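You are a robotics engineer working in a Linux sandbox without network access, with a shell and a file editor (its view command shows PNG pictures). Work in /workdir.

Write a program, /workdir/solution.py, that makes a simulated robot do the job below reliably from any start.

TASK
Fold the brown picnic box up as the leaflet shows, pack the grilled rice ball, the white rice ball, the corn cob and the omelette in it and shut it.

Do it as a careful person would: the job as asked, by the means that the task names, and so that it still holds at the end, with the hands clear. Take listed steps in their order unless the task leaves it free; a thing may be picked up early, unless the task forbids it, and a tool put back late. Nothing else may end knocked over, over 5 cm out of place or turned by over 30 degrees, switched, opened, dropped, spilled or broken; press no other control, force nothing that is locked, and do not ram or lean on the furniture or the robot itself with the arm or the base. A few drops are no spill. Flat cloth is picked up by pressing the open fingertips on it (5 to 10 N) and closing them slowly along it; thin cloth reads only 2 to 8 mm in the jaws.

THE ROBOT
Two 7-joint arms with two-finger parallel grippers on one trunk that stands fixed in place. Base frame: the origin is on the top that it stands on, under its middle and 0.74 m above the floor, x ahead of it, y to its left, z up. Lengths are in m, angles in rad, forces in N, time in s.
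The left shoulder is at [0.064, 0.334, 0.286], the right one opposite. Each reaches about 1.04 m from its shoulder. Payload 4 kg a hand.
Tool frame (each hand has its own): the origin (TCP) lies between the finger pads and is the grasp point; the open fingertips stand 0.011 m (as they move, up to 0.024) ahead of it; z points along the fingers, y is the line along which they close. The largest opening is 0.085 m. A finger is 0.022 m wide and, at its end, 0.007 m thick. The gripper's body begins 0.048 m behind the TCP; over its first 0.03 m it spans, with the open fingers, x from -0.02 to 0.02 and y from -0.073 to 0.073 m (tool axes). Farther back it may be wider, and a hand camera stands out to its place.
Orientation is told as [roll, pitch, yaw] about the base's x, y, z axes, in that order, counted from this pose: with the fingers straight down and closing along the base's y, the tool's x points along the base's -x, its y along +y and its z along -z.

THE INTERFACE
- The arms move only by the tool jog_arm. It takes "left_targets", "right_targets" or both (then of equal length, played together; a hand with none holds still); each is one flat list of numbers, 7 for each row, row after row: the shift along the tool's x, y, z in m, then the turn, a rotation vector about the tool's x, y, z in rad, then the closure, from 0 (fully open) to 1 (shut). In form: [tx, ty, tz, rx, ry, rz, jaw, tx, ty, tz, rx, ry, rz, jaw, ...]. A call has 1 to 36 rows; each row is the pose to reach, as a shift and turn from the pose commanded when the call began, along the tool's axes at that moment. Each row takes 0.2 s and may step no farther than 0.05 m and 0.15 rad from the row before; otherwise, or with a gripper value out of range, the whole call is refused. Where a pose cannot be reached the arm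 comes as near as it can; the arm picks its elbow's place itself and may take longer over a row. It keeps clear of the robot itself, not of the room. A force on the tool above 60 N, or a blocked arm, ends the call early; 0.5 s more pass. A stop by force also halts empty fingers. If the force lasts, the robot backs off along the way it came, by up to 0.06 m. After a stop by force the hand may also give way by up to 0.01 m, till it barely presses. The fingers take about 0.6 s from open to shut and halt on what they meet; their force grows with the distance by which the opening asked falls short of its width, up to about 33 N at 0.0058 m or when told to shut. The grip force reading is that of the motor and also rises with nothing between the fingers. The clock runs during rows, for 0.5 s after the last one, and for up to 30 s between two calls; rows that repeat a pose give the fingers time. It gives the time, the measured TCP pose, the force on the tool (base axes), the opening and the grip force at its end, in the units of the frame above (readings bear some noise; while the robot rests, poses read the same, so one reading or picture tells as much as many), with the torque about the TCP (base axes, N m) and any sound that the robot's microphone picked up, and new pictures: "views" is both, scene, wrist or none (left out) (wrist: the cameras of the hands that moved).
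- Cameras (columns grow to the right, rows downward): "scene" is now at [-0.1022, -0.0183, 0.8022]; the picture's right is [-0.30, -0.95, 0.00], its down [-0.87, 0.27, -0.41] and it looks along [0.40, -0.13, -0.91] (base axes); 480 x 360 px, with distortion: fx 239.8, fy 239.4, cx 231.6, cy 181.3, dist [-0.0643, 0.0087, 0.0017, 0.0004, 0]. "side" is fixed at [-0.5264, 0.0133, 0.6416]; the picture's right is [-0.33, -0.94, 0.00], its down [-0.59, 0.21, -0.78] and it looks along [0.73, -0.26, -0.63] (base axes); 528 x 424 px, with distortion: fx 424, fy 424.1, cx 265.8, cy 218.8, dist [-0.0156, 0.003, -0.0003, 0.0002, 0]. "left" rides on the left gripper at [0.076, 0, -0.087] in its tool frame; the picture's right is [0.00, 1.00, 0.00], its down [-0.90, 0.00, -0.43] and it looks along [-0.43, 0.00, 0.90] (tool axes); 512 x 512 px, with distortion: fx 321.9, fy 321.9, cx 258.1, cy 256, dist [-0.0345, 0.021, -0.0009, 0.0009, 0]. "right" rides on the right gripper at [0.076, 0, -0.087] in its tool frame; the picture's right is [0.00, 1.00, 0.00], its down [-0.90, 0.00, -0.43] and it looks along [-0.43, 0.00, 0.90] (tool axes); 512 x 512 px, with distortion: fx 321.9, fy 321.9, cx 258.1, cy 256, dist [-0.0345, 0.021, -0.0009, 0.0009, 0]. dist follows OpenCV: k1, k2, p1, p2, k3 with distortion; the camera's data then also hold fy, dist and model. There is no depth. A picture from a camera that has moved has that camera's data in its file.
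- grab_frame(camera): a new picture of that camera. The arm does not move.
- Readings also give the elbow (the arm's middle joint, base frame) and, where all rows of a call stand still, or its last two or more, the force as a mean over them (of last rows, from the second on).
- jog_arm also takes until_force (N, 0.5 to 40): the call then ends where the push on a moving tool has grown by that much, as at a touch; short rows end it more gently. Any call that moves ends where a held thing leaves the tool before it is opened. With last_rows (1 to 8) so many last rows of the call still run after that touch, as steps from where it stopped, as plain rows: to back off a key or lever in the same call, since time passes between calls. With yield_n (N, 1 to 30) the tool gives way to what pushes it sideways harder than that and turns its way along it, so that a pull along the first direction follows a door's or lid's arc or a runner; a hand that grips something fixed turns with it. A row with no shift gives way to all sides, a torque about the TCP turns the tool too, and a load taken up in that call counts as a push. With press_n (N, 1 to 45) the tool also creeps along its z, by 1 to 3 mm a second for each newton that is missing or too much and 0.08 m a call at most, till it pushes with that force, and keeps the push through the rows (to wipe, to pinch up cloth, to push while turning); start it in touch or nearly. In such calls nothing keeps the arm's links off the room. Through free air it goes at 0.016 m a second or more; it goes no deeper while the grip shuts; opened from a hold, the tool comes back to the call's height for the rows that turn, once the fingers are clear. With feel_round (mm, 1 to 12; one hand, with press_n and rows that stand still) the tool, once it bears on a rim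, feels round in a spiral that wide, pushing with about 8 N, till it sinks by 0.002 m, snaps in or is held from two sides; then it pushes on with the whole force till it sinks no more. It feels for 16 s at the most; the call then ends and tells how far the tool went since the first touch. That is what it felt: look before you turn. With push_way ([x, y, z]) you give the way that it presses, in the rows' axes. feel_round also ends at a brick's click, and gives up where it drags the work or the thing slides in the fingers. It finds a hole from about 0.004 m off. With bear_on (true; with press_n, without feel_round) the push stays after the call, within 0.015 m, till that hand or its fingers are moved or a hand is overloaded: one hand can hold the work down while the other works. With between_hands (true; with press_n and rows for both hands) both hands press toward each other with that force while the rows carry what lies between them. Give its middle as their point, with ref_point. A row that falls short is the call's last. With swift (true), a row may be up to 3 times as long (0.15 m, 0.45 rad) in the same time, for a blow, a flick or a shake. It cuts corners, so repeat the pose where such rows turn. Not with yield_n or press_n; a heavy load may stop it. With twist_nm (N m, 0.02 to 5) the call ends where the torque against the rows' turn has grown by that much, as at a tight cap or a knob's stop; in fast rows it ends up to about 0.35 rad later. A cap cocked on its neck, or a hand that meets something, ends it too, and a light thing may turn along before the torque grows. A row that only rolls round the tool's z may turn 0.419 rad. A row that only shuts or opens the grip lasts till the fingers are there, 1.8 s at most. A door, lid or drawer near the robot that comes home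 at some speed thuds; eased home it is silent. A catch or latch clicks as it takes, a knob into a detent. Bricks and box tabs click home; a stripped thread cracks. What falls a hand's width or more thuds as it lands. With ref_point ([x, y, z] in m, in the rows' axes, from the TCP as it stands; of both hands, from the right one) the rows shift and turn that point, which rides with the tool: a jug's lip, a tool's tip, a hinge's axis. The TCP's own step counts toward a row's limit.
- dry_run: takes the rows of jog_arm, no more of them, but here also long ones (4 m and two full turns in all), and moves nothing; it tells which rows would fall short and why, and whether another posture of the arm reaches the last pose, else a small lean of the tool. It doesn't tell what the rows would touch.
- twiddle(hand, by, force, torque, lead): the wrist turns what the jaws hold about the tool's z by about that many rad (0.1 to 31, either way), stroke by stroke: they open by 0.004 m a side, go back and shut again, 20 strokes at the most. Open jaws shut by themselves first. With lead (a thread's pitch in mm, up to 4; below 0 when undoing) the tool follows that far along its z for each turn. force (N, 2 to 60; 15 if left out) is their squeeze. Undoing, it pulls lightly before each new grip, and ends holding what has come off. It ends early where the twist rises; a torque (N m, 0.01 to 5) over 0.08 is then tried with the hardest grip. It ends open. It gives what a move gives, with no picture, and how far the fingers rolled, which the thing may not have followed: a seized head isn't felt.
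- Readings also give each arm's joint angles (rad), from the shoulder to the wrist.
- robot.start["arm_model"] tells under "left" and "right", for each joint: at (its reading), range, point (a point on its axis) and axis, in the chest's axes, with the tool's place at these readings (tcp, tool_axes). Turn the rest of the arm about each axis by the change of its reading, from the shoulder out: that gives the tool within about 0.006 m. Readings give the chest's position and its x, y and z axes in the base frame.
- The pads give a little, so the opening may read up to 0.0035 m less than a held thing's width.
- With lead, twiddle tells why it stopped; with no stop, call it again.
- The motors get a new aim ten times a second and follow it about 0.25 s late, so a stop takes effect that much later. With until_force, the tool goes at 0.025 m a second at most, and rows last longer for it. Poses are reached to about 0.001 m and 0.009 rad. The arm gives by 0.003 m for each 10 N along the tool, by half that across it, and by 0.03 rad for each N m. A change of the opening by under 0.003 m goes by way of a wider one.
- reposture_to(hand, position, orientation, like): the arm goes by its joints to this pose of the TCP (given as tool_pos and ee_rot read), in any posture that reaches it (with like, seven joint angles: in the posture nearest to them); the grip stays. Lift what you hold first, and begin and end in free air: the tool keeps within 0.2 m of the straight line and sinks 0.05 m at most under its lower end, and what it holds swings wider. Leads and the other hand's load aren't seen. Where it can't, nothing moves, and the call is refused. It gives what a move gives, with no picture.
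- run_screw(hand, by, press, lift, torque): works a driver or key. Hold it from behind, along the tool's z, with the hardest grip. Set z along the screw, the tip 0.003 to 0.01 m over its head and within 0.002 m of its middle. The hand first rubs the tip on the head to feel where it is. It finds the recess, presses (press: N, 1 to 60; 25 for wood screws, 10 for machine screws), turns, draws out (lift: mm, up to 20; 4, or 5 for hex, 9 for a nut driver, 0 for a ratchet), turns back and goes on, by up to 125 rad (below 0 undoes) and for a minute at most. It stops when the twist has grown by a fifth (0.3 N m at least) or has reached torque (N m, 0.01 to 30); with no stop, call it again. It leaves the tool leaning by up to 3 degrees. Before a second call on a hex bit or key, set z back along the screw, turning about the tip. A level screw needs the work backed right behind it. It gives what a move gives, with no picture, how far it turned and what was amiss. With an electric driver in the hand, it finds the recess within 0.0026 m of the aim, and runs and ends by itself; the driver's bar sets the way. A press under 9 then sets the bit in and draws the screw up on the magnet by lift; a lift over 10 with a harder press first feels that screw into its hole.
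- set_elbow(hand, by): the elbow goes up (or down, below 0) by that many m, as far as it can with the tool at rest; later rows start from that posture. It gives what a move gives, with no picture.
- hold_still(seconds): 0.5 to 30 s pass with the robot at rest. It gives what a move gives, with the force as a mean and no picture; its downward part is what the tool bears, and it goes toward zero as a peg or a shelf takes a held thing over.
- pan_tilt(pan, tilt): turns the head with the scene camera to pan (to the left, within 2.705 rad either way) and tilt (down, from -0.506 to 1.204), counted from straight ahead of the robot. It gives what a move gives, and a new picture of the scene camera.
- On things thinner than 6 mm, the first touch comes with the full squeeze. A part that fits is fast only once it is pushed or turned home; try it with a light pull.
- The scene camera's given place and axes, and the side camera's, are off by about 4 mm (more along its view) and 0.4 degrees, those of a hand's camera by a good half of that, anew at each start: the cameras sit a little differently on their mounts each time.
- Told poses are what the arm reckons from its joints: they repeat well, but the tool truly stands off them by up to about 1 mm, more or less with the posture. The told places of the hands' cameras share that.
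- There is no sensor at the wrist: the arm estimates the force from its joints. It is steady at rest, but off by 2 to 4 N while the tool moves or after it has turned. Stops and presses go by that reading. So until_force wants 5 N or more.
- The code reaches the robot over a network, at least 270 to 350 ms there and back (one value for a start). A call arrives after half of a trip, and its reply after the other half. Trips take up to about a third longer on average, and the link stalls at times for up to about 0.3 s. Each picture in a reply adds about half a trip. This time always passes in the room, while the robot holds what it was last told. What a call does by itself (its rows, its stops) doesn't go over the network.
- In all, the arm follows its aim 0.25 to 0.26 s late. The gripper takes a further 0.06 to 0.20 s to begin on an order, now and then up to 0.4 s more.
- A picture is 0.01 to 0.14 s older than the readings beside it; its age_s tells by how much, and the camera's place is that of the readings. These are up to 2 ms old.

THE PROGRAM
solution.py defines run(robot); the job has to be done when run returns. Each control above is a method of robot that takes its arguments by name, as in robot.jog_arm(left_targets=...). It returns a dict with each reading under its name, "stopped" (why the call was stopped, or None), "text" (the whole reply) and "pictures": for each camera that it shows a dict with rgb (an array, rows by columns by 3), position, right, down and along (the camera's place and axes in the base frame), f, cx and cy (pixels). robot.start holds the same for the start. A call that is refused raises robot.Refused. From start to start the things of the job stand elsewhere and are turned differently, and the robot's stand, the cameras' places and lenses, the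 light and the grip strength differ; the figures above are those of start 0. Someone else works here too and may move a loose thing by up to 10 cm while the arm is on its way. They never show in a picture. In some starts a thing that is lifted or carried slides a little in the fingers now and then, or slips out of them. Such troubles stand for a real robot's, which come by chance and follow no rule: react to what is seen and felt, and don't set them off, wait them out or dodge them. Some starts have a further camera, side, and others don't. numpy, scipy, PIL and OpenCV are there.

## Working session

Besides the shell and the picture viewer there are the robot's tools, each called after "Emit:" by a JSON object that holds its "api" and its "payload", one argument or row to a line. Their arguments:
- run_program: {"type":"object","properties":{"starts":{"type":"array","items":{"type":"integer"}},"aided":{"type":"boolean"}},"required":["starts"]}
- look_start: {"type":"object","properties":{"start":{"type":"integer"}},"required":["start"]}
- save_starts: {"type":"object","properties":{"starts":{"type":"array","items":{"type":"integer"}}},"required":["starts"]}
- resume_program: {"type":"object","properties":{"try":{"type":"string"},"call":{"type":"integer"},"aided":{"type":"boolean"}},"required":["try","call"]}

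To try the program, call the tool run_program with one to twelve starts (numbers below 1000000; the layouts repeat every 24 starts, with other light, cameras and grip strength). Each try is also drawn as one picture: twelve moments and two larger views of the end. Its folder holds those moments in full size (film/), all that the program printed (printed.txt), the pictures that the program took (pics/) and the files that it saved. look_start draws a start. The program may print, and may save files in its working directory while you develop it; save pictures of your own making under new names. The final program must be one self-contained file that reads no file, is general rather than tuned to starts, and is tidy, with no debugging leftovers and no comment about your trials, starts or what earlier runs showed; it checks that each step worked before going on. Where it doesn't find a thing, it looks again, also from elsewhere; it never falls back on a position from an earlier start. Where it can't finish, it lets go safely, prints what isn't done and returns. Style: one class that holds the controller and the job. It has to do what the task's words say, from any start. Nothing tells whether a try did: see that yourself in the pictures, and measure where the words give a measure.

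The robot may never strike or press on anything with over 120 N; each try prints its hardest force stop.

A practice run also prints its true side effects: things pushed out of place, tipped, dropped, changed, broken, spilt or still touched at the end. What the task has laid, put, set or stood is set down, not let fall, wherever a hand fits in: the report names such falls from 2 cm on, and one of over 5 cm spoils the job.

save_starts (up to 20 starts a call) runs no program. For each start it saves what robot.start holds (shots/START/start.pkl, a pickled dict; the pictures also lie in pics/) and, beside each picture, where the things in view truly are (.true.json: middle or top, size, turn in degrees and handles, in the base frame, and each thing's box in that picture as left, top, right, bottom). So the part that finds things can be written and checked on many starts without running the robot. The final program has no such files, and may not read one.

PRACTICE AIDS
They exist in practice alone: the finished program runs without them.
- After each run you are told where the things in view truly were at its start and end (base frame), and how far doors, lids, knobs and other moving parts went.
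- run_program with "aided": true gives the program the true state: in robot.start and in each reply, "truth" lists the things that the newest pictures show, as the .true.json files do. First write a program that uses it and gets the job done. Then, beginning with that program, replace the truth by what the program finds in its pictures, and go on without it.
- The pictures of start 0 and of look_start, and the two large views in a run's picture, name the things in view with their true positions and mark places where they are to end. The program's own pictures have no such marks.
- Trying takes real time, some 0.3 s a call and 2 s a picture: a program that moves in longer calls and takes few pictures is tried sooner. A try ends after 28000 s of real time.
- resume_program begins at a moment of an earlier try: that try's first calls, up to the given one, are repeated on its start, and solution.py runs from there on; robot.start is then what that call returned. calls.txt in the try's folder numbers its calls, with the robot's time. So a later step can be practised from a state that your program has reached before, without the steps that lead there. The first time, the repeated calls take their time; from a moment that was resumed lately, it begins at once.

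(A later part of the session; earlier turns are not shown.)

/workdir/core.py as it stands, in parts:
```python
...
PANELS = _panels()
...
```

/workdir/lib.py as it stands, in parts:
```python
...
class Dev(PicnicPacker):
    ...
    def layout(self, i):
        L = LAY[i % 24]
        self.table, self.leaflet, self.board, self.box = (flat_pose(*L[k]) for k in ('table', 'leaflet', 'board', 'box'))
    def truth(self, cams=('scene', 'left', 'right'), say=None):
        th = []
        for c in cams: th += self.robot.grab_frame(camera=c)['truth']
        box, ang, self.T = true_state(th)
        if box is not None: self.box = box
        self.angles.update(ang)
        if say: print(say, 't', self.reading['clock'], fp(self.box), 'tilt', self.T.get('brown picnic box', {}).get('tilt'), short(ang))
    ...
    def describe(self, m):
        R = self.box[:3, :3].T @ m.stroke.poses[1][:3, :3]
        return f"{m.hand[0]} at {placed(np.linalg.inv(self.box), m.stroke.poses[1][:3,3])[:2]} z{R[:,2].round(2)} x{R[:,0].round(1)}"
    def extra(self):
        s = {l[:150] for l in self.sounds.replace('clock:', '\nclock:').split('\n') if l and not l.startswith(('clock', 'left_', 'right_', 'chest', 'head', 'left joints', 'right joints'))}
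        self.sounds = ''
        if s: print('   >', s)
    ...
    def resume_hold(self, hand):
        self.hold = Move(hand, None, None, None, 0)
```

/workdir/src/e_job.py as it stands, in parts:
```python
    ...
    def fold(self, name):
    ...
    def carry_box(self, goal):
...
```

```bash
cd /workdir; cat src/a_head.py src/b_strokes.py
```

```text
"""Fold a flat card blank into a picnic box, pack four foods in it and shut it.

One hand holds the box down while the other works a crease. Card springs back, so each crease is
folded well past square. Every stroke is planned against a model of the robot and its surroundings,
the box is shifted when a stroke is out of reach, and each result is measured in the cameras.

Box frame: origin on the table under the middle of the floor, x to the right side, y to the lid.
"""
import itertools
from collections import namedtuple

import cv2
import numpy as np
from scipy import ndimage, optimize
from scipy.spatial.transform import Rotation

HANDS = ("left", "right")
OTHER = {"left": "right", "right": "left"}
EX, EY, EZ = np.eye(3)
FINGERS_DOWN = np.diag([-1.0, 1.0, -1.0])
MAX_OPENING = 0.085

# Spheres (x, y, z, radius; tool frame) that cover a hand. The first four are the finger pads.
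FINGER_SHUT = np.array([[0, .003, .013, .012], [0, .006, -.008, .015], [0, .018, -.034, .022], [0, .038, -.063, .027]])
FINGER_OPEN = np.array([[0, .046, .000, .012], [0, .049, -.021, .015], [0, .055, -.047, .022], [0, .050, -.080, .027]])
HAND_BODY = np.array([[0, 0, -.075, .033], [0, 0, -.12, .042], [0, 0, -.16, .042], [0, 0, -.205, .042],
                      [0, 0, -.255, .05], [.079, 0, -.1, .028], [-.04, 0, -.102, .028],
                      [.066, .025, -.155, .027], [.066, -.025, -.155, .027]])
PADS = 4
# Spheres (fraction of the link, radius) along the upper arm and the forearm.
UPPER_ARM = np.array([[.2, .062], [.36, .052], [.52, .052], [.68, .052], [.84, .06], [1, .068]])
FOREARM = np.array([[.2, .06], [.4, .05], [.6, .045], [.8, .05], [1, .056]])
JOINT_LEVER = np.array([.6, .7, .45, .5, .3, .33, .12])

# Panels of the blank: parent, a point of the crease, the way out from it, and the flat outline (mm).
CARD = 0.0032
Panel = namedtuple("Panel", "parent hinge out outline")


def _panels():
    def whole(half):
        return half + [(-x, y) for x, y in half[::-1]]

    table = {
        "floor": (None, (0, 0), (1, 0), whole([(86.6, -86.6), (86.6, 86.6)])),
        "front": ("floor", (0, -86.6), (0, -1), whole([(87, -137.7), (87, -86.6)])),
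        "ridge": ("front", (0, -137.7), (0, -1), whole([(84, -144.5), (84, -137.7)])),
        "inner": ("ridge", (0, -144.5), (0, -1), whole([(82, -195), (84, -144.5)])),
        "back": ("floor", (0, 86.6), (0, 1), whole([(87, 86.6), (87, 137.5)])),
        "lid": ("back", (0, 137.5), (0, 1), whole([(82, 137.5), (82, 300.5)])),
        "flap": ("lid", (0, 300.5), (0, 1), whole([(78, 300.5), (67, 343)])),
    }
    for name, s in (("right", 1), ("left", -1)):
        for part, parent, hinge, out, outline in (
                ("side", "floor", (86.6, 0), (1, 0), [(86.6, -83.3), (138, -83.3), (138, 83.3), (86.6, 83.3)]),
                ("front ear", name + " side", (113, -83.3), (0, -1),
                 [(90, -143), (126, -143), (136.5, -120), (136.5, -83.3), (90, -83.3)]),
                ("back ear", name + " side", (113, 83.3), (0, 1),
                 [(90, 83.3), (136.5, 83.3), (136.5, 120), (126, 141.5), (90, 141.5)]),
                ("wing", "lid", (82, 233), (1, 0),
                 [(82, 142), (96, 146), (112, 164), (125, 190), (125, 277), (82, 294)])):
            table[f"{name} {part}"] = (parent, (s * hinge[0], hinge[1]), (s * out[0], out[1]),
                                       [(s * x, y) for x, y in outline][::s])
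    return {name: Panel(parent, np.array([hinge[0] / 1000, hinge[1] / 1000, CARD / 2]), np.array([*out, 0.0]),
                        np.array([[x / 1000, y / 1000, CARD / 2] for x, y in outline]))
            for name, (parent, hinge, out, outline) in table.items()}


PANELS = _panels()
TABLE_HALF = np.array([0.35, 0.6])
LEAFLET_SLOPE = 60.5
MARGIN = 0.006
ARM_MARGIN = 0.02
HOVER = 0.085
TIP_HALF = np.array([0.011, 0.004])
LEANS = (0, -14, 14, -27, 27, -40, 40)
EAR_PINCH = 0.004
HOLD_FORCE = 38

# A stroke is a chain of tool poses with the opening at each and the rows that each leg takes at least.
Stroke = namedtuple("Stroke", "poses openings rows penalty")
# A move is a stroke given to a hand, with the joint angles and covering spheres at each pose.
Move = namedtuple("Move", "hand stroke joints spheres cost")


class Trouble(Exception):
    """A step could not be carried out."""


def turn(axis, degrees):
    return Rotation.from_rotvec(np.asarray(axis, float) * np.radians(degrees)).as_matrix()


def pose(position=(0, 0, 0), axes=np.eye(3)):
    matrix = np.eye(4)
    matrix[:3, :3], matrix[:3, 3] = axes, position
    return matrix


def flat_pose(x, y, yaw):
    return pose((x, y, 0), turn(EZ, yaw))


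def yaw_of(frame):
    return np.degrees(np.arctan2(frame[1, 0], frame[0, 0]))


def placed(frame, points):
    return np.asarray(points) @ frame[:3, :3].T + frame[:3, 3]


def unit(vectors):
    return vectors / np.maximum(np.linalg.norm(vectors, axis=-1, keepdims=True), 1e-9)


def wrapped(angles):
    return (angles + np.pi) % (2 * np.pi) - np.pi


def panel_frames(angles):
    """The transform that takes each panel from the flat blank to its place at these crease angles."""
    frames = {"floor": np.eye(4)}
    for name, panel in PANELS.items():
        if panel.parent:
            axes = turn(np.cross(panel.out, EZ), angles.get(name, 0))
            frames[name] = frames[panel.parent] @ pose(panel.hinge - axes @ panel.hinge, axes)
    return frames


def block(frame, low, high):
    """An obstacle that fills the span between two corners of a frame."""
    low, high = np.asarray(low, float), np.asarray(high, float)
    return frame @ pose((low + high) / 2), (high - low) / 2


def panel_blocks(box, angles, names=PANELS):
    frames = panel_frames(angles)
    return [block(box @ frames[name], PANELS[name].outline.min(0) - EZ * CARD / 2,
                  PANELS[name].outline.max(0) + EZ * CARD / 2) for name in names]


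def block_gap(spheres, blocks):
    """The least gap between each set of spheres (..., n, 4) and the blocks."""
    flat = spheres.reshape(-1, 4).astype(np.float32).T
    least = np.full(flat.shape[1], 9, np.float32)
    for frame, half in blocks:
        axes = frame[:3, :3].T
        local = axes.astype(np.float32) @ flat[:3] - (axes @ frame[:3, 3]).astype(np.float32)[:, None]
        beyond = np.maximum(np.abs(local) - half.astype(np.float32)[:, None], 0)
        least = np.minimum(least, (beyond * beyond).sum(0))
    return (np.sqrt(least) - flat[3]).reshape(spheres.shape[:-1]).min(-1)


def sphere_gap(spheres, others):
    """The least gap between each set of spheres (..., n, 4) and all the other spheres."""
    a, b = spheres.reshape(-1, 4).astype(np.float32), others.reshape(-1, 4).astype(np.float32)
    squared = (a[:, :3] ** 2).sum(1)[:, None] + (b[:, :3] ** 2).sum(1) - 2 * a[:, :3] @ b[:, :3].T
    gaps = (np.sqrt(np.maximum(squared, 0)) - b[:, 3]).min(1) - a[:, 3]
    return gaps.reshape(spheres.shape[:-1]).min(-1)


def crowding(gap):
    """What it costs to pass an obstacle at this gap."""
    return 30 * np.maximum(0.03 - gap, 0)


def tip_reach(opening):
    """How far the fingertips stand ahead of the TCP."""
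    return np.sqrt(0.0575 ** 2 - (opening / 2 - 0.0057) ** 2) - 0.0332


def hand_spheres(tools, openings):
    share = np.broadcast_to(openings, tools.shape[:-2])[..., None, None] / MAX_OPENING
    finger = FINGER_SHUT + share * (FINGER_OPEN - FINGER_SHUT)
    fingers = np.repeat(finger, 2, axis=-2)
    fingers[..., 1::2, 1] *= -1
    local = np.concatenate([fingers, np.broadcast_to(HAND_BODY, tools.shape[:-2] + HAND_BODY.shape)], -2)
    local[..., :3] = local[..., :3] @ np.swapaxes(tools[..., :3, :3], -1, -2) + tools[..., None, :3, 3]
    return local


def link_spheres(points):
    """Spheres along the upper arm and the forearm, from the joint points (n, 7, 3)."""
    parts = []
    for first, last, cover in ((1, 3, UPPER_ARM), (3, 5, FOREARM)):
        middles = points[:, None, first] + cover[:, :1] * (points[:, None, last] - points[:, None, first])
        parts.append(np.concatenate([middles, np.broadcast_to(cover[:, 1:], middles.shape[:2] + (1,))], -1))
    return np.concatenate(parts, 1)


def stroke(keys, penalty=0.0):
    """A stroke from (place of the middle of the fingertips, tool axes, opening, rows) for each pose."""
    return Stroke(np.array([pose(tip - axes[:, 2] * tip_reach(opening), axes) for tip, axes, opening, _ in keys]),
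                  np.array([key[2] for key in keys], float), np.array([key[3] for key in keys]), penalty)


def attitude(out, spin, lean):
    """Fingers down and closing along out, spun about the vertical, then leant about out."""
    return turn(out, lean) @ turn(EZ, np.degrees(np.arctan2(out[1], out[0])) - 90 + spin) @ FINGERS_DOWN


def tip_extent(axes, direction):
    """How far the end of the shut fingers spreads from its middle in this direction."""
    return np.abs(direction @ axes[:, :2]) @ TIP_HALF


def on_face(radius, degrees):
    """Outward distance and height of a point on the outer face of a panel folded by so much."""
    c, s = np.cos(np.radians(degrees)), np.sin(np.radians(degrees))
    return np.array([radius * c + CARD / 2 * s, radius * s + CARD / 2 * (1 - c)])


def edge_lift(length):
    """The way (outward distance, height, rows) of a fingertip that raises a flat panel by its edge.

    The finger presses on the edge and takes it half way up by friction, then takes it again lower down.
    """
    def along_arc(*keys):
        return [(*(on_face(length, degrees) - [press, drop]), rows) for degrees, press, drop, rows in keys]

    return ([(length + .008, HOVER, 1), (length + .008, .005, 1), (length + .006, -.002, 2)]
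            + along_arc((0, .015, .002, 4), (0, .015, 0, 1), (20, .016, 0, 6), (45, .016, .002, 5))
            + [(length + .004, .025, 3), (length + .006, .003, 3)]
            + along_arc((20, .010, .014, 3), (45, .009, .014, 4), (70, .004, .015, 4)))


def crease_way(length):
    """The way of a fingertip that raises a flat panel and presses it right over, to spring back square."""
    radius = length - .012
    over = [(*on_face(radius, degrees), 3) for degrees in (95, 125, 150, 170)]
    return edge_lift(length) + over + [(*on_face(radius, 135), 3), (0, radius, 3), (.008, HOVER, 4)]


def side_way():
    """The way that creases a side wall, then eases it back so that its ears will swing clear of the floor."""
    return crease_way(.0514)[:-1] + [(.008, .062, 2), (-.038, .062, 2), (-.038, .038, 2), (-.018, .038, 3),
                                     (-.018, .038, 2), (-.03, .04, 2), (-.03, HOVER, 2)]


def front_way():
    """The way of a fingertip that raises the front wall by the inner wall and rolls that over the ears."""
    length = .1085
    way = [(length + .008, HOVER, 1), (length + .008, .005, 1), (length + .006, -.002, 2), (length - .01, -.002, 4)]
    way += [(*on_face(length - press, degrees), rows)
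            for degrees, press, rows in ((0, .01, 1), (10, .011, 6), (25, .011, 5), (42, .01, 5))]
    way += [(length - .004, .055, 3), (length + .007, .035, 2), (length + .007, .003, 3)]
    way += [(*(on_face(length - press, degrees) - [0, .016]), 4)
            for degrees, press in ((10, .009), (30, .009), (52, .008), (72, .008))]
    way += [(*(on_face(.037, degrees) + [0, .052]), 4) for degrees in (110, 145)]
    way += [(-.042, .054, 3), (-.054, .051, 2), (-.054, .04, 3), (-.05, .028, 3), (-.04, .019, 3), (-.02, .017, 4)]
    return way + [(-.05, .02, 3), (-.055, HOVER, 3)]


def crease_strokes(name, way, places):
    """Strokes that take the sharp, narrow side of the shut fingers along a way across a crease."""
    panel = PANELS[name]
    strokes = []
    for place, spin, lean, roll in itertools.product(places, (90, 270), LEANS, (4, 16)):
        axes = turn(np.cross(panel.out, EZ), roll) @ attitude(panel.out, spin, lean)
        origin = (panel.hinge * [1, 1, 0] + np.abs(np.cross(EZ, panel.out)) * place
                  + TIP_HALF[0] * axes[:, 0] * np.sign(axes[:, 0] @ panel.out) + EZ * TIP_HALF[1] * abs(axes[2, 1]))
        strokes.append(stroke([(origin + panel.out * u + EZ * z, axes, 0, rows) for u, z, rows in way],
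                              (lean / 50) ** 2 + 4 * abs(place) + roll / 100))
    return strokes


def ear_strokes(name):
    """Strokes that sweep an ear round with one finger and pinch it flat onto its side wall."""
    ear, side = PANELS[name], PANELS[PANELS[name].parent]
    # Outward place of the sweeping finger's pad, place of its near edge past the crease, height, opening, rows.
    way = [(.058, .022, HOVER + .015, 0, 1), (.058, .022, .038, 0, 3), (.025, .028, .038, 0, 2), (.000, .034, .038, .02, 3),
           (-.022, .020, .038, .040, 3), (-.032, .000, .038, .046, 3), (-.028, -.022, .038, .036, 3),
           (-.018, -.033, .038, .023, 3), (-.007, -.038, .038, EAR_PINCH, 3), (-.007, -.038, .038, EAR_PINCH, 3),
           (-.030, -.030, .038, .030, 4), (-.034, -.012, .038, .034, 3), (-.034, .000, .046, .034, 3),
           (-.034, .000, .06, .044, 2), (-.034, .000, HOVER + .015, .044, 2)]
    strokes = []
    for spin, lean, roll in itertools.product((0, 180), LEANS, (0, 14)):
        axes, tilt = attitude(side.out, spin, lean), turn(np.cross(EZ, side.out), roll)
        half_width = TIP_HALF[0] * (1 + abs(np.sin(np.radians(lean)))) / np.cos(np.radians(lean))
        keys = [(side.hinge + tilt @ (side.out * (a + opening / 2) + EZ * z + axes[:, 2] * .014
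                                      + ear.out * (abs(ear.hinge[1]) + b + half_width)), tilt @ axes, opening, rows)
                for a, b, z, opening, rows in way]
        strokes.append(stroke(keys, (lean / 45) ** 2 + roll / 60))
    return strokes


def grip_strokes(walls):
    """Strokes that take hold of one of these upright walls from above."""
    strokes = []
    for name, place, spin, lean in itertools.product(walls, (0, -.045, .045), (0, 180), LEANS):
        wall = PANELS[name]
        axes = attitude(wall.out, spin, lean)
        spot = wall.hinge + np.cross(EZ, wall.out) * place + EZ * .04 + axes[:, 2] * .014
        strokes.append(stroke([(spot + EZ * z, axes, opening, 3) for z, opening in ((.06, .04), (0, .04), (0, 0))],
                              (lean / 45) ** 2))
    return strokes


def carrying(grip, shifts):
    """A stroke that takes hold as the given one does, moves the box by the shifts and lets go again."""
    poses, openings, rows, penalty = grip
    return Stroke(np.concatenate([poses, np.array(shifts) @ poses[-1], shifts[-1] @ poses[::-1]]),
                  np.concatenate([openings, np.full(len(shifts), openings[-1]), openings[::-1]]),
                  np.concatenate([rows, np.full(len(shifts), 4), rows[::-1]]), penalty)


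def leaning_attitudes(tilts, spins):
    """Tool axes with the fingers down or tilted all round, each with its tilt."""
    return [(turn(turn(EZ, bearing)[0], tilt) @ turn(EZ, spin) @ FINGERS_DOWN, tilt) for tilt in tilts
            for bearing in (range(0, 360, 30) if tilt else [0]) for spin in spins]


def press_strokes(spots):
    """Strokes that set the shut fingertips down on the card at one of the spots (x, y, penalty)."""
    return [stroke([(np.array([x, y, z + tip_extent(axes, EZ)]), axes, 0, 3) for z in (HOVER, CARD)],
                   penalty + (tilt / 65) ** 2)
            for axes, tilt in leaning_attitudes((0, 18, 33, 48), range(0, 360, 45)) for x, y, penalty in spots]


def clear_of_card(strokes, states, names=PANELS, gap=0.005):
    """The strokes that touch no raised panel in any of these states of the box."""
    covers = hand_spheres(np.array([s.poses for s in strokes]), np.array([s.openings for s in strokes]))
    raised = [b for angles in states for b in panel_blocks(np.eye(4), angles, names) if b[0][2, 3] > 2 * CARD]
    return [s for s, room in zip(strokes, block_gap(covers, raised).min(1)) if room > gap]
```

```bash
cd /workdir; cat src/c_ctrl.py src/e_job.py src/dev.py; cat e5.py e6.py
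```

```text
class PicnicPacker:
    def __init__(self, robot):
        self.robot = robot
        self.reading = robot.start
        self.arms = {hand: self.upright_arm(robot.start["arm_model"][hand]) for hand in HANDS}
        self.aim = {hand: self.tool(hand) for hand in HANDS}
        self.opening = {hand: min(self.reading[hand + "_gripper_width"], MAX_OPENING) for hand in HANDS}
        self.random = np.random.default_rng(0)
        self.table = self.leaflet = self.board = self.box = None
        self.angles = {}
        self.hold = None
        self.sounds = ""

    # ---------------------------------------------------------------- kinematics

    def upright_arm(self, model):
        """The arm's joint points, axis signs and tool pose with all joints at zero."""
        frame, points, signs = pose(self.reading["chest position"]), [], []
        for point, axis, angle in zip(model["point"], unit(np.array(model["axis"])), model["at"]):
            points.append(placed(frame, point))
            signs.append(np.sign((frame[:3, :3] @ axis).sum()))
            axes = turn(axis, -np.degrees(angle))
            frame = frame @ pose(point - axes @ point, axes)
        tool = frame @ pose(model["tcp"], np.array(model["tool_axes"]).T)
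        return {"points": np.array(points + [tool[:3, 3]]), "signs": np.array(signs),
                "axes": np.round(tool[:3, :3]), "range": np.array(model["range"])}

    def forward(self, hand, joints):
        """Tool poses, joint points and joint axes for a batch of joint angles."""
        arm, count = self.arms[hand], len(joints)
        x, y, z = (np.tile(axis, (count, 1)) for axis in np.eye(3))
        at = np.tile(arm["points"][0], (count, 1))
        cos, sin = np.cos(joints), np.sin(joints) * arm["signs"]
        points, axes = [], []
        for i, link in enumerate(np.diff(arm["points"], axis=0)):
            c, s = cos[:, i, None], sin[:, i, None]
            points.append(at)
            axes.append((y if i % 2 else z) * arm["signs"][i])
            if i % 2:
                z, x = c * z + s * x, c * x - s * z
            else:
                x, y = c * x + s * y, c * y - s * x
            at = at + link[0] * x + link[1] * y + link[2] * z
        tools = np.tile(np.eye(4), (count, 1, 1))
        tools[:, :3, :3], tools[:, :3, 3] = np.stack([x, y, z], -1) @ arm["axes"], at
        return tools, np.stack(points, 1), np.stack(axes, 1)

    def postures(self, hand, tools):
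        """Rough joint angles for the tool poses at several elbow places, and the pose that each is for."""
        arm = self.arms[hand]
        heights = arm["points"][:, 2]
        upper, fore, wrist = np.diff(heights[[1, 3, 5, 7]])
        shoulder = np.append(arm["points"][0, :2], heights[1])
        spans = tools[:, :3, 3] - wrist * tools[:, :3, 2] - shoulder
        lengths = np.linalg.norm(spans, axis=1)
        near = np.flatnonzero((lengths > 0.24) & (lengths < upper + fore - 0.002))
        which, swivel, branch = (grid.ravel() for grid in np.meshgrid(near, [0.05, -.4, .4, -.8, .8], [1, -1]))
        line, length = unit(spans[which]), lengths[which, None]
        up = unit(EZ - line * line[:, 2:])
        along = (upper ** 2 - fore ** 2 + length ** 2) / (2 * length)
        elbow = line * along + np.sqrt(upper ** 2 - along ** 2) * (
            up * np.cos(swivel)[:, None] + np.cross(line, up) * np.sin(swivel)[:, None])
        joints = np.zeros((len(which), 7))
        if len(which):
            joints[:, 0] = np.arctan2(branch * elbow[:, 1], branch * elbow[:, 0])
            joints[:, 1] = branch * np.arccos(elbow[:, 2] / upper)
            so_far = Rotation.from_euler("ZY", joints[:, :2])
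            forearm = so_far.inv().apply(unit(spans[which] - elbow))
            joints[:, 2], joints[:, 3] = np.arctan2(forearm[:, 1], forearm[:, 0]), np.arccos(forearm[:, 2])
            so_far = so_far * Rotation.from_euler("ZY", joints[:, 2:4])
            rest = so_far.inv().as_matrix() @ tools[which, :3, :3] @ arm["axes"].T
            joints[:, 4] = np.arctan2(rest[:, 1, 2], rest[:, 0, 2])
            joints[:, 5] = np.arccos(np.clip(rest[:, 2, 2], -1, 1))
            joints[:, 6] = np.arctan2(rest[:, 2, 1], -rest[:, 2, 0])
        natural = np.abs(joints[:, 2]) < 1.9
        return (joints * arm["signs"])[natural], which[natural]

    def tracked(self, hand, joints, tools):
        """Where the joints end when the tool is jogged to the poses, and whether it gets there freely."""
        for share in (0.5, 1, 1, 1):
            now, points, axes = self.forward(hand, joints)
            twist = np.cross(now[:, :3, :3], tools[:, :3, :3], axis=1).sum(2) / 2
            miss = np.concatenate([tools[:, :3, 3] - now[:, :3, 3], twist], 1)
            columns = np.concatenate([np.cross(axes, now[:, None, :3, 3] - points), axes], 2)
            square = np.swapaxes(columns, 1, 2) @ columns + 1e-5 * np.eye(6)
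            joints = joints + share * (columns @ np.linalg.solve(square, miss[..., None]))[..., 0]
        return joints, (np.linalg.norm(miss, axis=1) < 0.004) & (self.joint_room(hand, joints) > 0)

    def joint_room(self, hand, joints):
        low, high = self.arms[hand]["range"].T
        return np.minimum(joints - low - [.06, .06, .06, .25, .06, .06, .06], high - 0.04 - joints).min(-1)

    # ---------------------------------------------------------------- obstacles

    def spheres(self, hand, joints, openings):
        tools, points, _ = self.forward(hand, joints)
        return np.concatenate([hand_spheres(tools, openings), link_spheres(points)], 1)

    def present_spheres(self, hand):
        return self.spheres(hand, self.joints(hand)[None], self.opening[hand])[0]

    def column(self, hand):
        """Spheres that cover the fixed foot of an arm, up to its shoulder."""
        x, y, _ = self.arms[hand]["points"][0]
        return np.array([[x, y, z, r] for z, r in ((.02, .052), (.06, .052), (.1, .05), (.14, .05), (.18, .052),
                                                   (.23, .06), (.285, .068))])

    def surroundings(self):
        """Blocks for the camera post and for the table with what stands on and around it."""
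        base = np.eye(4)
        blocks = [block(base, (-2, -2, -1), (2, 2, 0)), block(base, (-.042, -.042, 0), (.042, .042, .07)),
                  block(base, (-.1, -.03, .03), (.075, .03, .1)), block(base, (-.25, -.09, .7), (-.07, .09, .9)),
                  block(pose((0, 0, .06), turn(EY, -13)), (-.016, -.016, 0), (.016, .016, .72))]
        if self.table is not None:
            blocks += [block(self.table, (-2, -2, -1), (2, -.85, 2)), block(self.table, (.35, -2, -1), (2, 2, .37)),
                       block(self.table, (-.02, -.9, -1), (.35, -.66, .4))]
        if self.leaflet is not None:
            sheet = self.leaflet @ pose(axes=turn(EX, LEAFLET_SLOPE))
            blocks += [block(sheet, (-.212, 0, -.01), (.212, .3, .002)),
                       block(self.leaflet, (-.212, .09, 0), (.212, .2, .17))]
        if self.board is not None:
            blocks += [block(self.board, (-.05, -.16, 0), (.05, .16, .012)),
                       block(self.board, (-.035, -.155, 0), (.035, .155, .04))]
        return blocks

    def hand_gap(self, spheres, blocks):
        """Room round the hand; its pads may touch the table, which is the first block."""
        columns = np.concatenate([self.column(hand) for hand in HANDS])
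        above = (spheres[..., PADS:, 2] - spheres[..., PADS:, 3]).min(-1) + 0.015
        return np.minimum(np.minimum(block_gap(spheres, blocks[1:]), sphere_gap(spheres, columns)), above)

    def link_gap(self, hand, links, blocks):
        return np.minimum(block_gap(links, blocks), sphere_gap(links, self.column(OTHER[hand])))

    # ---------------------------------------------------------------- planning

    def moves(self, strokes, frame, hands=HANDS):
        """All ways to play one of these strokes (of equal length, given in the frame), best first."""
        blocks = self.surroundings()
        tools = frame @ np.array([stroke.poses for stroke in strokes])
        covers = hand_spheres(tools, np.array([stroke.openings for stroke in strokes]))
        room = self.hand_gap(covers, blocks).min(1)
        clear = np.flatnonzero(room > MARGIN)
        found = []
        for hand in hands:
            joints, which = self.postures(hand, tools[clear, 0])
            which = clear[which]
            gap, chain, links = room[which], np.zeros((len(which), 0, 7)), np.zeros((len(which), 0, 11, 4))
            for k in range(tools.shape[1]):
                if not len(which):
                    break
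                joints, good = self.tracked(hand, joints, tools[which, k])
                now = link_spheres(self.forward(hand, joints)[1])
                gap = np.minimum(gap, self.link_gap(hand, now, blocks))
                good &= gap > MARGIN
                chain, links = np.append(chain, joints[:, None], 1)[good], np.append(links, now[:, None], 1)[good]
                joints, which, gap = joints[good], which[good], gap[good]
            if len(which):
                costs = (crowding(gap) + 2 * np.maximum(0.2 - self.joint_room(hand, chain).min(1), 0)
                         + 0.15 * np.linalg.norm((chain[:, 0] - self.joints(hand)) * JOINT_LEVER, axis=1))
                whole = np.concatenate([covers[which], links], 2)
                found += [Move(hand, strokes[i]._replace(poses=tools[i]), chain[n], whole[n],
                               costs[n] + strokes[i].penalty) for n, i in enumerate(which)]
        return sorted(found, key=lambda move: move.cost)

    def pair(self, works, holds):
        """The best working move and holding move that keep clear of each other, with their cost."""
        best = None
        for hand in HANDS:
            partners = [move for move in holds if move.hand != hand]
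            own = [move for move in works if move.hand == hand]
            if not partners:
                continue
            partners = partners[:40] + partners[40::len(partners) // 160 + 1]
            resting = np.array([move.spheres[-1] for move in partners])
            costs = np.array([move.cost for move in partners])
            for work in own[:10] + own[10::len(own) // 25 + 1]:
                bound = best[0] if best else np.inf
                alive = np.flatnonzero(work.cost + costs < bound)
                gaps = np.full(len(alive), 1.0)
                count = len(work.spheres)
                for k in sorted(range(count), key=lambda k: (k % 4, -k)):
                    gaps = np.minimum(gaps, sphere_gap(resting[alive], work.spheres[k]))
                    keep = (gaps > ARM_MARGIN) & (work.cost + costs[alive] + crowding(gaps) < bound)
                    alive, gaps = alive[keep], gaps[keep]
                totals = work.cost + costs[alive] + crowding(gaps)
                for n in np.argsort(totals):
                    if sphere_gap(partners[alive[n]].spheres, work.spheres[[0, -1]]).min() > ARM_MARGIN:
                        best = totals[n], work, partners[alive[n]]
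                        break
        return best

    def route(self, hand, first, last, other):
        """Joint waypoints from first to last past all obstacles and the other arm's spheres, or None."""
        blocks = self.surroundings()
        if self.box is not None:
            blocks += panel_blocks(self.box, self.angles)
        low, high = self.arms[hand]["range"].T

        def gaps(joints):
            spheres = self.spheres(hand, joints, self.opening[hand])
            fist, links = spheres[:, :-11], spheres[:, -11:]
            folded = np.linalg.norm(fist[:, :, None, :3] - links[:, None, :4, :3], axis=-1) - fist[:, :, None, 3]
            return np.min([self.hand_gap(fist, blocks), self.link_gap(hand, links, blocks),
                           sphere_gap(spheres, other), folded.min((1, 2)) - 0.055,
                           fist[..., 2].min(1) - 0.04], axis=0)

        def span(a, b):
            return np.linalg.norm((a - b) * JOINT_LEVER, axis=-1)

        ends = gaps(np.array([first, last])) - 0.004

        def free(a, b):
            line = np.linspace(a, b, int(span(a, b) / 0.015) + 2)
            need = np.minimum(ends[0] + 0.05 * span(line, first), ends[1] + 0.05 * span(line, last))
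            return bool(np.all(gaps(line) > np.minimum(need, 0.03)))

        if ends[1] < 0:
            return None
        if free(first, last):
            return [first, last]
        trees = [[[first]], [[last]]]
        for attempt in range(1200):
            grown, facing = trees[attempt % 2], trees[1 - attempt % 2]
            target = first + self.random.random() * (last - first)
            target = np.clip(target + self.random.normal(size=7) * min(0.25 + attempt / 300, 1.5), low + .1, high - .1)
            chain = min(grown, key=lambda chain: span(chain[-1], target))
            target = chain[-1] + (target - chain[-1]) * min(1, 0.25 / span(chain[-1], target))
            if not free(chain[-1], target):
                continue
            grown.append(chain + [target])
            meeting = min(facing, key=lambda chain: span(chain[-1], target))
            if free(target, meeting[-1]):
                way = (grown[-1] + meeting[::-1])[::-1 if attempt % 2 else 1]
                for _ in range(2):
                    way = [q for a, b in zip(way, way[1:]) for q in np.linspace(a, b, 3, endpoint=False)] + way[-1:]
                    short, i = way[:1], 0
                    while i < len(way) - 1:
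                        i = next((k for k in range(len(way) - 1, i + 1, -1) if free(way[i], way[k])), i + 1)
                        short.append(way[i])
                    way = short[::-1]
                return way
        return None

    # ---------------------------------------------------------------- moving

    def tool(self, hand):
        axes = Rotation.from_euler("xyz", self.reading[hand + "_ee_rot"]).as_matrix() @ FINGERS_DOWN
        return pose(self.reading[hand + "_tool_pos"], axes)

    def joints(self, hand):
        return np.array(self.reading[hand + "_joint angles"])

    def force(self, hand):
        return np.array(self.reading[hand + "_ft_force"])

    def jog(self, hand, poses, openings=None, rows=1, **options):
        """Take the tool through the poses in straight lines. Returns why it stopped early, if it did."""
        openings = np.broadcast_to(self.opening[hand] if openings is None else openings, len(poses))
        steps, before, width = [], self.aim[hand], self.opening[hand]
        for goal, opening, least in zip(poses, openings, np.broadcast_to(rows, len(poses))):
            leg = np.linalg.inv(before) @ goal
            twist = Rotation.from_matrix(leg[:3, :3]).as_rotvec()
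            count = max(least, int(np.linalg.norm(leg[:3, 3]) / 0.025) + 1, int(np.linalg.norm(twist) / 0.12) + 1)
            for share in np.arange(1, count + 1) / count:
                steps.append((before @ pose(leg[:3, 3] * share, Rotation.from_rotvec(twist * share).as_matrix()),
                              width + share * (opening - width)))
            before, width = goal, opening
        for first in range(0, len(steps), 36):
            targets, inverse = [], np.linalg.inv(self.aim[hand])
            for goal, opening in steps[first:first + 36]:
                leg = inverse @ goal
                targets += [*leg[:3, 3], *Rotation.from_matrix(leg[:3, :3]).as_rotvec(),
                            np.clip(1 - opening / MAX_OPENING, 0, 1)]
            self.reading = self.robot.jog_arm(**{hand + "_targets": [float(v) for v in targets]}, **options)
            self.sounds += self.reading["text"]
            self.aim[hand], self.opening[hand] = goal, opening
            if self.reading["stopped"] or "out of reach" in self.reading["text"]:
                self.aim[hand] = self.tool(hand)
                return self.reading["stopped"] or "out of reach"
        return None

    def set_opening(self, hand, opening):
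        if abs(opening - self.opening[hand]) > 1e-4:
            self.opening[hand] = opening
            self.jog(hand, [self.aim[hand]])

    def follow(self, hand, way):
        """Drive the joints through the waypoints, in legs short enough to stay on the planned line."""
        for a, b in zip(way, way[1:]):
            for joints in np.linspace(a, b, int(np.linalg.norm((b - a) * JOINT_LEVER) / 0.4) + 2)[1:]:
                goal = self.forward(hand, joints[None])[0][0]
                tilt = Rotation.from_matrix(goal[:3, :3] @ FINGERS_DOWN).as_euler("xyz")
                try:
                    self.reading = self.robot.reposture_to(hand=hand, position=goal[:3, 3].tolist(),
                                                           orientation=tilt.tolist(), like=joints.tolist())
                except self.robot.Refused as refusal:
                    raise Trouble(f"the {hand} arm would not move ({refusal})")
                if self.reading["stopped"] or np.abs(self.joints(hand) - joints).max() > 0.2:
                    self.aim[hand] = self.tool(hand)
                    raise Trouble(f"the {hand} arm did not arrive ({self.reading['stopped']})")
                self.aim[hand] = goal

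    def rest_posture(self, hand):
        """Joint angles that hold the hand high up, out of the way of the other arm and of the view."""
        blocks = self.surroundings()
        sign = self.arms[hand]["signs"][0]
        choices = np.array([[sign * swing, lean, 0, 1.5, 0, 1.4, self.joints(hand)[6]]
                            for swing in np.linspace(-2.6, 2.6, 27) for lean in (-0.3, -0.1, 0.1)])
        spheres = self.spheres(hand, choices, MAX_OPENING)
        room = np.minimum(block_gap(spheres, blocks), sphere_gap(spheres, self.present_spheres(OTHER[hand])))
        outward = sign * choices[:, 0] * np.sign(self.arms[hand]["points"][0, 1])
        return choices[np.argmax(30 * np.minimum(room, 0.07) - np.abs(outward - 0.7))]

    def travel(self, goals):
        """Bring each hand to its joint angles, setting one arm aside first where they block each other."""
        orders = [[(hand, goals[hand]) for hand in order] for order in itertools.permutations(goals)]
        orders += [[(OTHER[legs[0][0]], self.rest_posture(OTHER[legs[0][0]]))] + legs for legs in orders
                   if not self.hold]
        for legs in orders:
            at, ways = {hand: self.joints(hand) for hand in HANDS}, []
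            for hand, goal in legs:
                other = self.spheres(OTHER[hand], at[OTHER[hand]][None], self.opening[OTHER[hand]])
                way = self.route(hand, at[hand], goal, other)
                if way is None:
                    break
                ways.append((hand, way))
                at[hand] = goal
            else:
                for hand, way in ways:
                    self.follow(hand, way)
                return
        raise Trouble("there is no clear way for the arms")

    def play(self, move, first=1, last=None, shift=np.eye(4)):
        """Play a stretch of a move's stroke, shifted by as much as its object has since moved."""
        poses, openings, rows, _ = move.stroke
        stopped = self.jog(move.hand, shift @ poses[first:last], openings[first:last], rows[first:last])
        if stopped:
            raise Trouble(f"the {move.hand} hand was stopped ({stopped})")

    # ---------------------------------------------------------------- folding

    def press_down(self, hand, force):
        """Press the fingertips, which touch the card, down with about this force."""
        for _ in range(4):
            missing = force - self.force(hand)[2]
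            if abs(missing) < 0.12 * force:
                return
            self.jog(hand, [pose(-EZ * missing / 2900) @ self.aim[hand]] * 2, rows=2)

    def let_go(self):
        if self.hold:
            hand, self.hold = self.hold.hand, None
            self.jog(hand, [pose(EZ * height) @ self.aim[hand] for height in (0.012, HOVER + 0.005)], rows=2)

    def fold_plan(self, name, angles):
        """The strokes that fold a panel, those that hold the box meanwhile, and the angles that result."""
        s = -1 if name.startswith("left") else 1
        if name.endswith("side"):
            works = crease_strokes(name, side_way(), (0, -.035, .035, -.065, .065))
            spots = [(s * x, y, 3 * abs(y)) for x in (-.055, -.01) for y in (-.11, -.055, 0, .055, .11)]
            passing, result = [{name: 100}, {name: 140}], {name: 74}
        elif name.endswith("ear"):
            works = ear_strokes(name)
            spots = [(s * x, y, 0) for x in (-.035, .01) for y in (-.17, -.115, -.04, .04, .115, .19)]
            passing, result = [{name: 45}, {name: 90}, {name: 135}], {name: 90}
        elif name == "front":
            works = clear_of_card(crease_strokes(name, front_way(), (0, -.015, .015)), [angles], ("left side", "right side"))
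            spots = [(x, y, 6 * abs(x)) for x in (-.03, 0, .03) for y in (0.04, .07)]
            passing, result = [{"front": 100, "ridge": 30, "inner": 30}], {"front": 50, "ridge": 20, "inner": 20}
        elif name.endswith("wing"):
            works = crease_strokes(name, crease_way(.043), (0, -.028, .028))
            spots = [(s * x, y, 8 * abs(y - .23)) for x in (-.055, -.01) for y in (.115, .16, .22, .275)]
            passing, result = [{name: 100}, {name: 170}], {name: 92}
        else:
            works = crease_strokes(name, crease_way(.0425), (0, .02))
            spots = [(x, y, 3 * abs(x)) for x in (-.045, 0, .045) for y in (.15, .19, .225)]
            passing, result = [{name: 100}, {name: 170}], {name: 92}
        holds = clear_of_card(press_strokes(spots), [angles] + [{**angles, **state} for state in passing])
        return works, [holds[i] for i in self.random.permutation(len(holds))], {**angles, **result}

    def fold(self, name):
        works, holds, result = self.fold_plan(name, self.angles)
        best = self.pair(self.moves(works, self.box), self.moves(holds[:1000], self.box))
        if best is None:
            raise Trouble("no pair for " + name)
        cost, work, hold = best
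        self.let_go()
        for move in (hold, work):
            self.set_opening(move.hand, move.stroke.openings[0])
        self.travel({hold.hand: hold.joints[0], work.hand: work.joints[0]})
        planned = self.box
        self.find_box()
        shift = self.box @ np.linalg.inv(planned)
        self.play(hold, shift=shift)
        self.hold = hold
        self.press_down(hold.hand, HOLD_FORCE)
        if name.endswith(("side", "wing", "flap")):
            self.play(work, last=16, shift=shift)
            self.press_down(work.hand, 28)
            self.robot.hold_still(seconds=6)
            self.play(work, first=16, shift=shift)
        else:
            self.play(work, shift=shift)
        self.angles = result
        return best


    def carry_box(self, goal):
        first = np.array([*self.box[:2, 3], yaw_of(self.box)])
        shifts = [np.linalg.inv(self.box) @ flat_pose(*at) for at in np.linspace(first, goal, 6)]
        grips = grip_strokes([name for name in ("left side", "right side") if self.angles.get(name, 0) > 60])
        move = self.moves([carrying(grip, shifts) for grip in grips], self.box)[0]
        self.let_go()
        self.set_opening(move.hand, move.stroke.openings[0])
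        self.travel({move.hand: move.joints[0], OTHER[move.hand]: self.rest_posture(OTHER[move.hand])})
        self.play(move)
        self.box = flat_pose(*goal)

import pickle, time
np.set_printoptions(precision=3, suppress=True, linewidth=200)
TN = {'front wall': 'front', 'wall top': 'ridge', 'inner wall': 'inner', 'back wall': 'back', 'lid flap': 'flap',
      'left lid wing': 'left wing', 'right lid wing': 'right wing'}
LAY = LAYOUTS_HERE
def true_state(things):
    T = {t['name']: t for t in things}
    ang = {TN.get(n[17:], n[17:]): t['now'] for n, t in T.items() if 'now' in t and n.startswith('brown')}
    b = T.get('brown picnic box')
    if b is None: return None, ang, T
    A, B = [[0, 0]], [b['centre'][:2]]
    for n, t in T.items():
        k = TN.get(n[17:], n[17:])
        if 'pivot' in t and k in PANELS:
            p = PANELS[k].parent; ok = True
            while p != 'floor': ok &= p in ang; p = PANELS[p].parent
            if ok and 'wing' not in k:
                A.append(placed(panel_frames(ang)[PANELS[k].parent], PANELS[k].hinge)[:2]); B.append(t['pivot'][:2])
    A, B = np.array(A, float), np.array(B); yaw = b['yaw']
    if len(A) > 2:
        a, c = A - A.mean(0), B - B.mean(0)
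        yaw = np.degrees(np.arctan2((a[:, 0] * c[:, 1] - a[:, 1] * c[:, 0]).sum(), (a * c).sum()))
    c = B.mean(0) - turn(EZ, yaw)[:2, :2] @ A.mean(0)
    return flat_pose(*c, yaw), ang, T
def short(ang): return ' '.join(f"{''.join(w[0] for w in k.split()) if ' ' in k else k}={v:.0f}" for k, v in sorted(ang.items()) if abs(v) > 1)
def fp(b): return f"({b[0,3]*1000:.1f},{b[1,3]*1000:.1f},{yaw_of(b):.1f})"
ARM = ARM_HERE
class Dev(PicnicPacker):
    def __init__(self, robot):
        if 'arm_model' not in robot.start: robot.start['arm_model'] = ARM
        super().__init__(robot)
    def say(self, hand, t=''):
        T = np.linalg.inv(self.box) @ self.tool(hand); A = np.linalg.inv(self.box) @ self.aim[hand]; w = self.reading[hand + '_gripper_width']
        print(t, hand[0], 'tip', ((T[:3, 3] + T[:3, 2] * tip_reach(min(w, .085))) * 1000).round(1), 'err', ((T - A)[:3, 3] * 1000).round(1),
              'F', (self.box[:3, :3].T @ self.force(hand)).round(1), 'w', w)
    def layout(self, i):
        L = LAY[i % 24]
        self.table, self.leaflet, self.board, self.box = (flat_pose(*L[k]) for k in ('table', 'leaflet', 'board', 'box'))
    def truth(self, cams=('scene', 'left', 'right'), say=None):
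        th = []
        for c in cams: th += self.robot.grab_frame(camera=c)['truth']
        box, ang, self.T = true_state(th)
        if box is not None: self.box = box
        self.angles.update(ang)
        if say: print(say, 't', self.reading['clock'], fp(self.box), 'tilt', self.T.get('brown picnic box', {}).get('tilt'), short(ang))
    def find_box(self): self.truth(('scene',))
    def describe(self, m):
        R = self.box[:3, :3].T @ m.stroke.poses[1][:3, :3]
        return f"{m.hand[0]} at {placed(np.linalg.inv(self.box), m.stroke.poses[1][:3,3])[:2]} z{R[:,2].round(2)} x{R[:,0].round(1)}"
    def extra(self):
        s = {l[:150] for l in self.sounds.replace('clock:', '\nclock:').split('\n') if l and not l.startswith(('clock', 'left_', 'right_', 'chest', 'head', 'left joints', 'right joints'))}
        self.sounds = ''
        if s: print('   >', s)
    stepwise = False
    def play(self, move, first=1, last=None, shift=np.eye(4)):
        n = len(move.stroke.poses)
        if not self.stepwise or n < 4: return super().play(move, first, last, shift)
        if self.stepwise > 1: super().play(move, first, self.stepwise, shift); first = self.stepwise
        for k in range(first, last or n):
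            super().play(move, k, k + 1, shift)
            h = move.hand; ang = dict(self.angles); self.truth(('scene', h, OTHER[h]))
            T = np.linalg.inv(self.box) @ self.tool(h); w = self.reading[h + '_gripper_width']
            print(k, ((T[:3, 3] + T[:3, 2] * tip_reach(min(w, .085))) * 1000).round(0), 'F', (self.box[:3, :3].T @ self.force(h)).round(0), 'w %.1f' % (w * 1000),
                  fp(self.box), short({a: v for a, v in self.angles.items() if abs(v - ang.get(a, 0)) > 1.5}))
    def resume_hold(self, hand):
        self.hold = Move(hand, None, None, None, 0)


def run(robot):
    d = Dev(robot); d.layout(5); d.truth(say='start')
    for name in ['right side','left side','right front ear','left front ear','right back ear','left back ear','front']:
        d.stepwise={'front':13}.get(name,0)
        cost, work, hold = d.fold(name)
        d.truth(say=name); d.extra()


def run(robot):
    d = Dev(robot); d.layout(5); d.truth(say='start'); d.resume_hold('left'); d.stepwise=11
    for name in ['front']:
        cost, work, hold = d.fold(name)
        print(d.describe(work),d.describe(hold)); d.truth(say='  ->'); d.extra()
```

```bash
cd /workdir; cat > e7.py <<'E'


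def run(robot):
    d = Dev(robot); d.layout(5)
    d.angles.update({n: 90 for n in PANELS if n.endswith(('ear','side'))})
    d.truth(say='start'); d.resume_hold('left')
    d.carry_box((.36,-.39,30)); d.truth(say='carried'); d.extra()
    d.stepwise=4
    for name in ['front']:
        cost, work, hold = d.fold(name)
        print(d.describe(work),d.describe(hold)); d.truth(say='  ->'); d.extra()
E
./mk e7.py; ls v pics | head -40
```

```text
pics:

v:
a.png
m0.png
m1.png
```

Emit:
{"api": "resume_program", "payload": {
  "try": "025_start5",
  "call": 101,
  "aided": true
}}

```text
start 5: the program ran to its end; ended at 369 s after 119 calls; force stops 0; side effects: picnic is still touched; picture: runs/028_start5/film.png
truly, at the start (base frame, m): brown picnic box middle [0.32, -0.366, 0.002], turned 67.0 degrees; grilled rice ball middle [0.591, -0.538, 0.025], turned 5.0 degrees; brown picnic box inside top [0.318, -0.365, 0.003], turned 67.0 degrees; white rice ball middle [0.662, -0.392, 0.025], turned -33.0 degrees; corn cob middle [0.626, -0.469, 0.026], turned -25.0 degrees; omelette middle [0.693, -0.322, 0.023], turned -19.0 degrees; leaflet middle [0.484, -0.069, 0.133], turned -47.0 degrees; brown picnic box inner wall middle [0.476, -0.431, 0.002], turned to -0.0 degrees (shut 90.0, open 0.0); brown picnic box wall top middle [0.45, -0.42, 0.002], turned to -0.0 degrees (shut 90.0, open 0.0); brown picnic box left front ear middle [0.38, -0.513, 0.002], turned to -0.0 degrees (shut 90.0, open 0.0); brown picnic box front wall middle [0.423, -0.409, 0.002], turned to -0.0 degrees (shut 90.0, open 0.0); pale serving board middle [0.642, -0.433, 0.006], turned -25.0 degrees; brown picnic box left side middle [0.276, -0.469, 0.002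], turned to 0.0 degrees (shut 90.0, open 0.0); brown picnic box right front ear middle [0.467, -0.306, 0.002], turned to -0.0 degrees (shut 90.0, open 0.0); brown picnic box right side middle [0.363, -0.262, 0.002], turned to 0.0 degrees (shut 90.0, open 0.0); brown picnic box left back ear middle [0.173, -0.426, 0.002], turned to 0.0 degrees (shut 90.0, open 0.0)
truly, at the end (base frame, m): brown picnic box middle [0.363, -0.4, 0.001], turned 30.0 degrees; grilled rice ball middle [0.591, -0.538, 0.025], turned 5.0 degrees; brown picnic box inside top [0.363, -0.398, 0.003], turned 30.0 degrees; white rice ball middle [0.662, -0.392, 0.025], turned -33.0 degrees; corn cob middle [0.626, -0.469, 0.026], turned -25.0 degrees; omelette middle [0.693, -0.322, 0.023], turned -19.0 degrees; brown picnic box back wall middle [0.307, -0.303, 0.002], turned to 0.6 degrees (shut 90.0, open 0.0); brown picnic box right back ear middle [0.372, -0.299, 0.027], turned to 89.9 degrees (shut 90.0, open 0.0); brown picnic box left back ear middle [0.272, -0.357, 0.026], turned to 90.2 degrees (shut 90.0, open 0.0); brown picnic box inner wall middle [0.411, -0.483, 0.064], turned to 32.8 degrees (shut 90.0, open 0.0); brown picnic box wall top middle [0.422, -0.501, 0.045], turned to 57.0 degrees (shut 90.0, open 0.0); brown picnic box right front ear middle [0.455, -0.444, 0.027], turned to 89.0 degrees (shut 90.0, open 0.0); brown picnic box front wall middle [0.415, -0.489, 0.022], turned to 52.1 degrees (shut 90.0, open 0.0); brown picnic box left front ear middle [0.356, -0.5, 0.026], turned to 89.5 degrees (shut 90.0, open 0.0); brown picnic box right side middle [0.438, -0.357, 0.027], turned to 90.2 degrees (shut 90.0, open 0.0); brown picnic box left side middle [0.289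, -0.443, 0.027], turned to 91.4 degrees (shut 90.0, open 0.0)
truly, parts that move: brown picnic box inner wall turns from 90 (shut) to 0 (open) degrees: -0 at the start, -0 to 63.4 on the way, 32.8 at the end; brown picnic box wall top turns from 90 (shut) to 0 (open) degrees: -0 at the start, -0 to 98.5 on the way, 57 at the end; brown picnic box left front ear turns from 90 (shut) to 0 (open) degrees: -0 at the start, -0 to 90.2 on the way, 89.5 at the end; brown picnic box front wall turns from 90 (shut) to 0 (open) degrees: -0 at the start, -0.2 to 90.5 on the way, 52.1 at the end; brown picnic box left side turns from 90 (shut) to 0 (open) degrees: 0 at the start, 0 to 91.8 on the way, 91.4 at the end; brown picnic box right front ear turns from 90 (shut) to 0 (open) degrees: -0 at the start, -0 to 90.1 on the way, 89 at the end; brown picnic box right side turns from 90 (shut) to 0 (open) degrees: 0 at the start, 0 to 90.6 on the way, 90.2 at the end; brown picnic box left back ear turns from 90 (shut) to 0 (open) degrees: 0 at the start, 0 to 90.4 on the way, 90.2 at the end
start t 237.3 (328.8,-371.4,69.8) tilt 0 lbe=90 lfe=90 ls=92 rbe=90 rs=91
carried t 269.5 (359.2,-389.8,29.9) tilt 0 inner=1 lbe=90 lfe=90 ls=92 rbe=90 rfe=90 rs=90
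4 [   0. -205.    5.] F [  5. -18.   2.] w 0.0 (361.1,-394.4,29.9) inner=3 ridge=3
5 [   0. -200.   22.] F [  5. -14.   5.] w 0.0 (361.0,-394.2,30.0) inner=13 ridge=13
6 [   0. -186.   44.] F [ 5. -6.  3.] w 0.0 (360.9,-394.2,30.0) front=4 inner=16 ridge=32
7 [   0. -168.   68.] F [ 5. -3.  2.] w 0.0 (361.3,-395.0,30.0) front=19 ridge=36
8 [   0. -196.   56.] F [ 5. -1.  2.] w 0.0 (361.4,-395.2,30.0) front=4 inner=3 ridge=16
9 [   0. -206.   36.] F [4. 0. 2.] w 0.0 (361.7,-395.9,30.0) 
10 [   0. -206.    4.] F [ 4. -1.  3.] w 0.0 (361.8,-396.1,30.0) 
11 [   0. -198.    8.] F [  5. -15.   7.] w 0.0 (361.8,-396.2,30.1) inner=9 ridge=24
12 [   1. -179.   36.] F [ 5. -5.  3.] w 0.0 (361.7,-396.3,30.0) front=11 inner=14 ridge=36
13 [   1. -154.   65.] F [ 5. -4.  2.] w 0.0 (361.8,-396.2,30.1) front=33
14 [   1. -123.   82.] F [ 5. -3.  1.] w 0.0 (361.8,-396.5,30.1) front=58 inner=10 ridge=28
15 [  1. -79.  90.] F [ 5. -2.  3.] w 0.0 (361.8,-396.6,30.0) front=87 ridge=27
16 [  2. -63.  78.] F [ 6. -3.  5.] w 0.0 (361.9,-396.6,30.0) front=90 inner=14 ridge=44
17 [  1. -50.  57.] F [ 4. -3.  7.] w 0.0 (361.8,-396.8,30.1) inner=19 ridge=71
18 [  1. -37.  53.] F [ 5. -3.  5.] w 0.0 (361.8,-396.8,30.1) ridge=74
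19 [  1. -36.  42.] F [ 5. -1.  5.] w 0.0 (362.0,-396.9,30.0) ridge=88
20 [  1. -40.  31.] F [ 3. -0.  7.] w 0.0 (361.9,-397.0,30.0) inner=28 ridge=98
21 [  1. -48.  21.] F [5. 2. 6.] w 0.0 (361.9,-397.1,29.9) inner=48
22 [  1. -56.  20.] F [ 5. 17. 12.] w 0.0 (363.2,-399.8,30.2) front=89 inner=63 ridge=96
23 [  1. -36.  21.] F [ 5. -2.  3.] w 0.0 (363.5,-400.0,30.0) front=87 inner=48 ridge=88
24 [  1. -32.  86.] F [ 4. -0.  2.] w 0.0 (363.4,-400.0,30.0) front=52 inner=33 ridge=57
r at [ 0.001 -0.201] z[-0.   -0.07 -1.  ] x[-0.  -1.   0.1] l at [0.002 0.094] z[-0.   -0.54 -0.84] x[ 1. -0.  0.]
  -> t 365.3 (363.4,-400.0,30.0) tilt 0 front=52 inner=33 lbe=90 lfe=90 ls=91 ridge=57 rbe=90 rfe=89 rs=90
```

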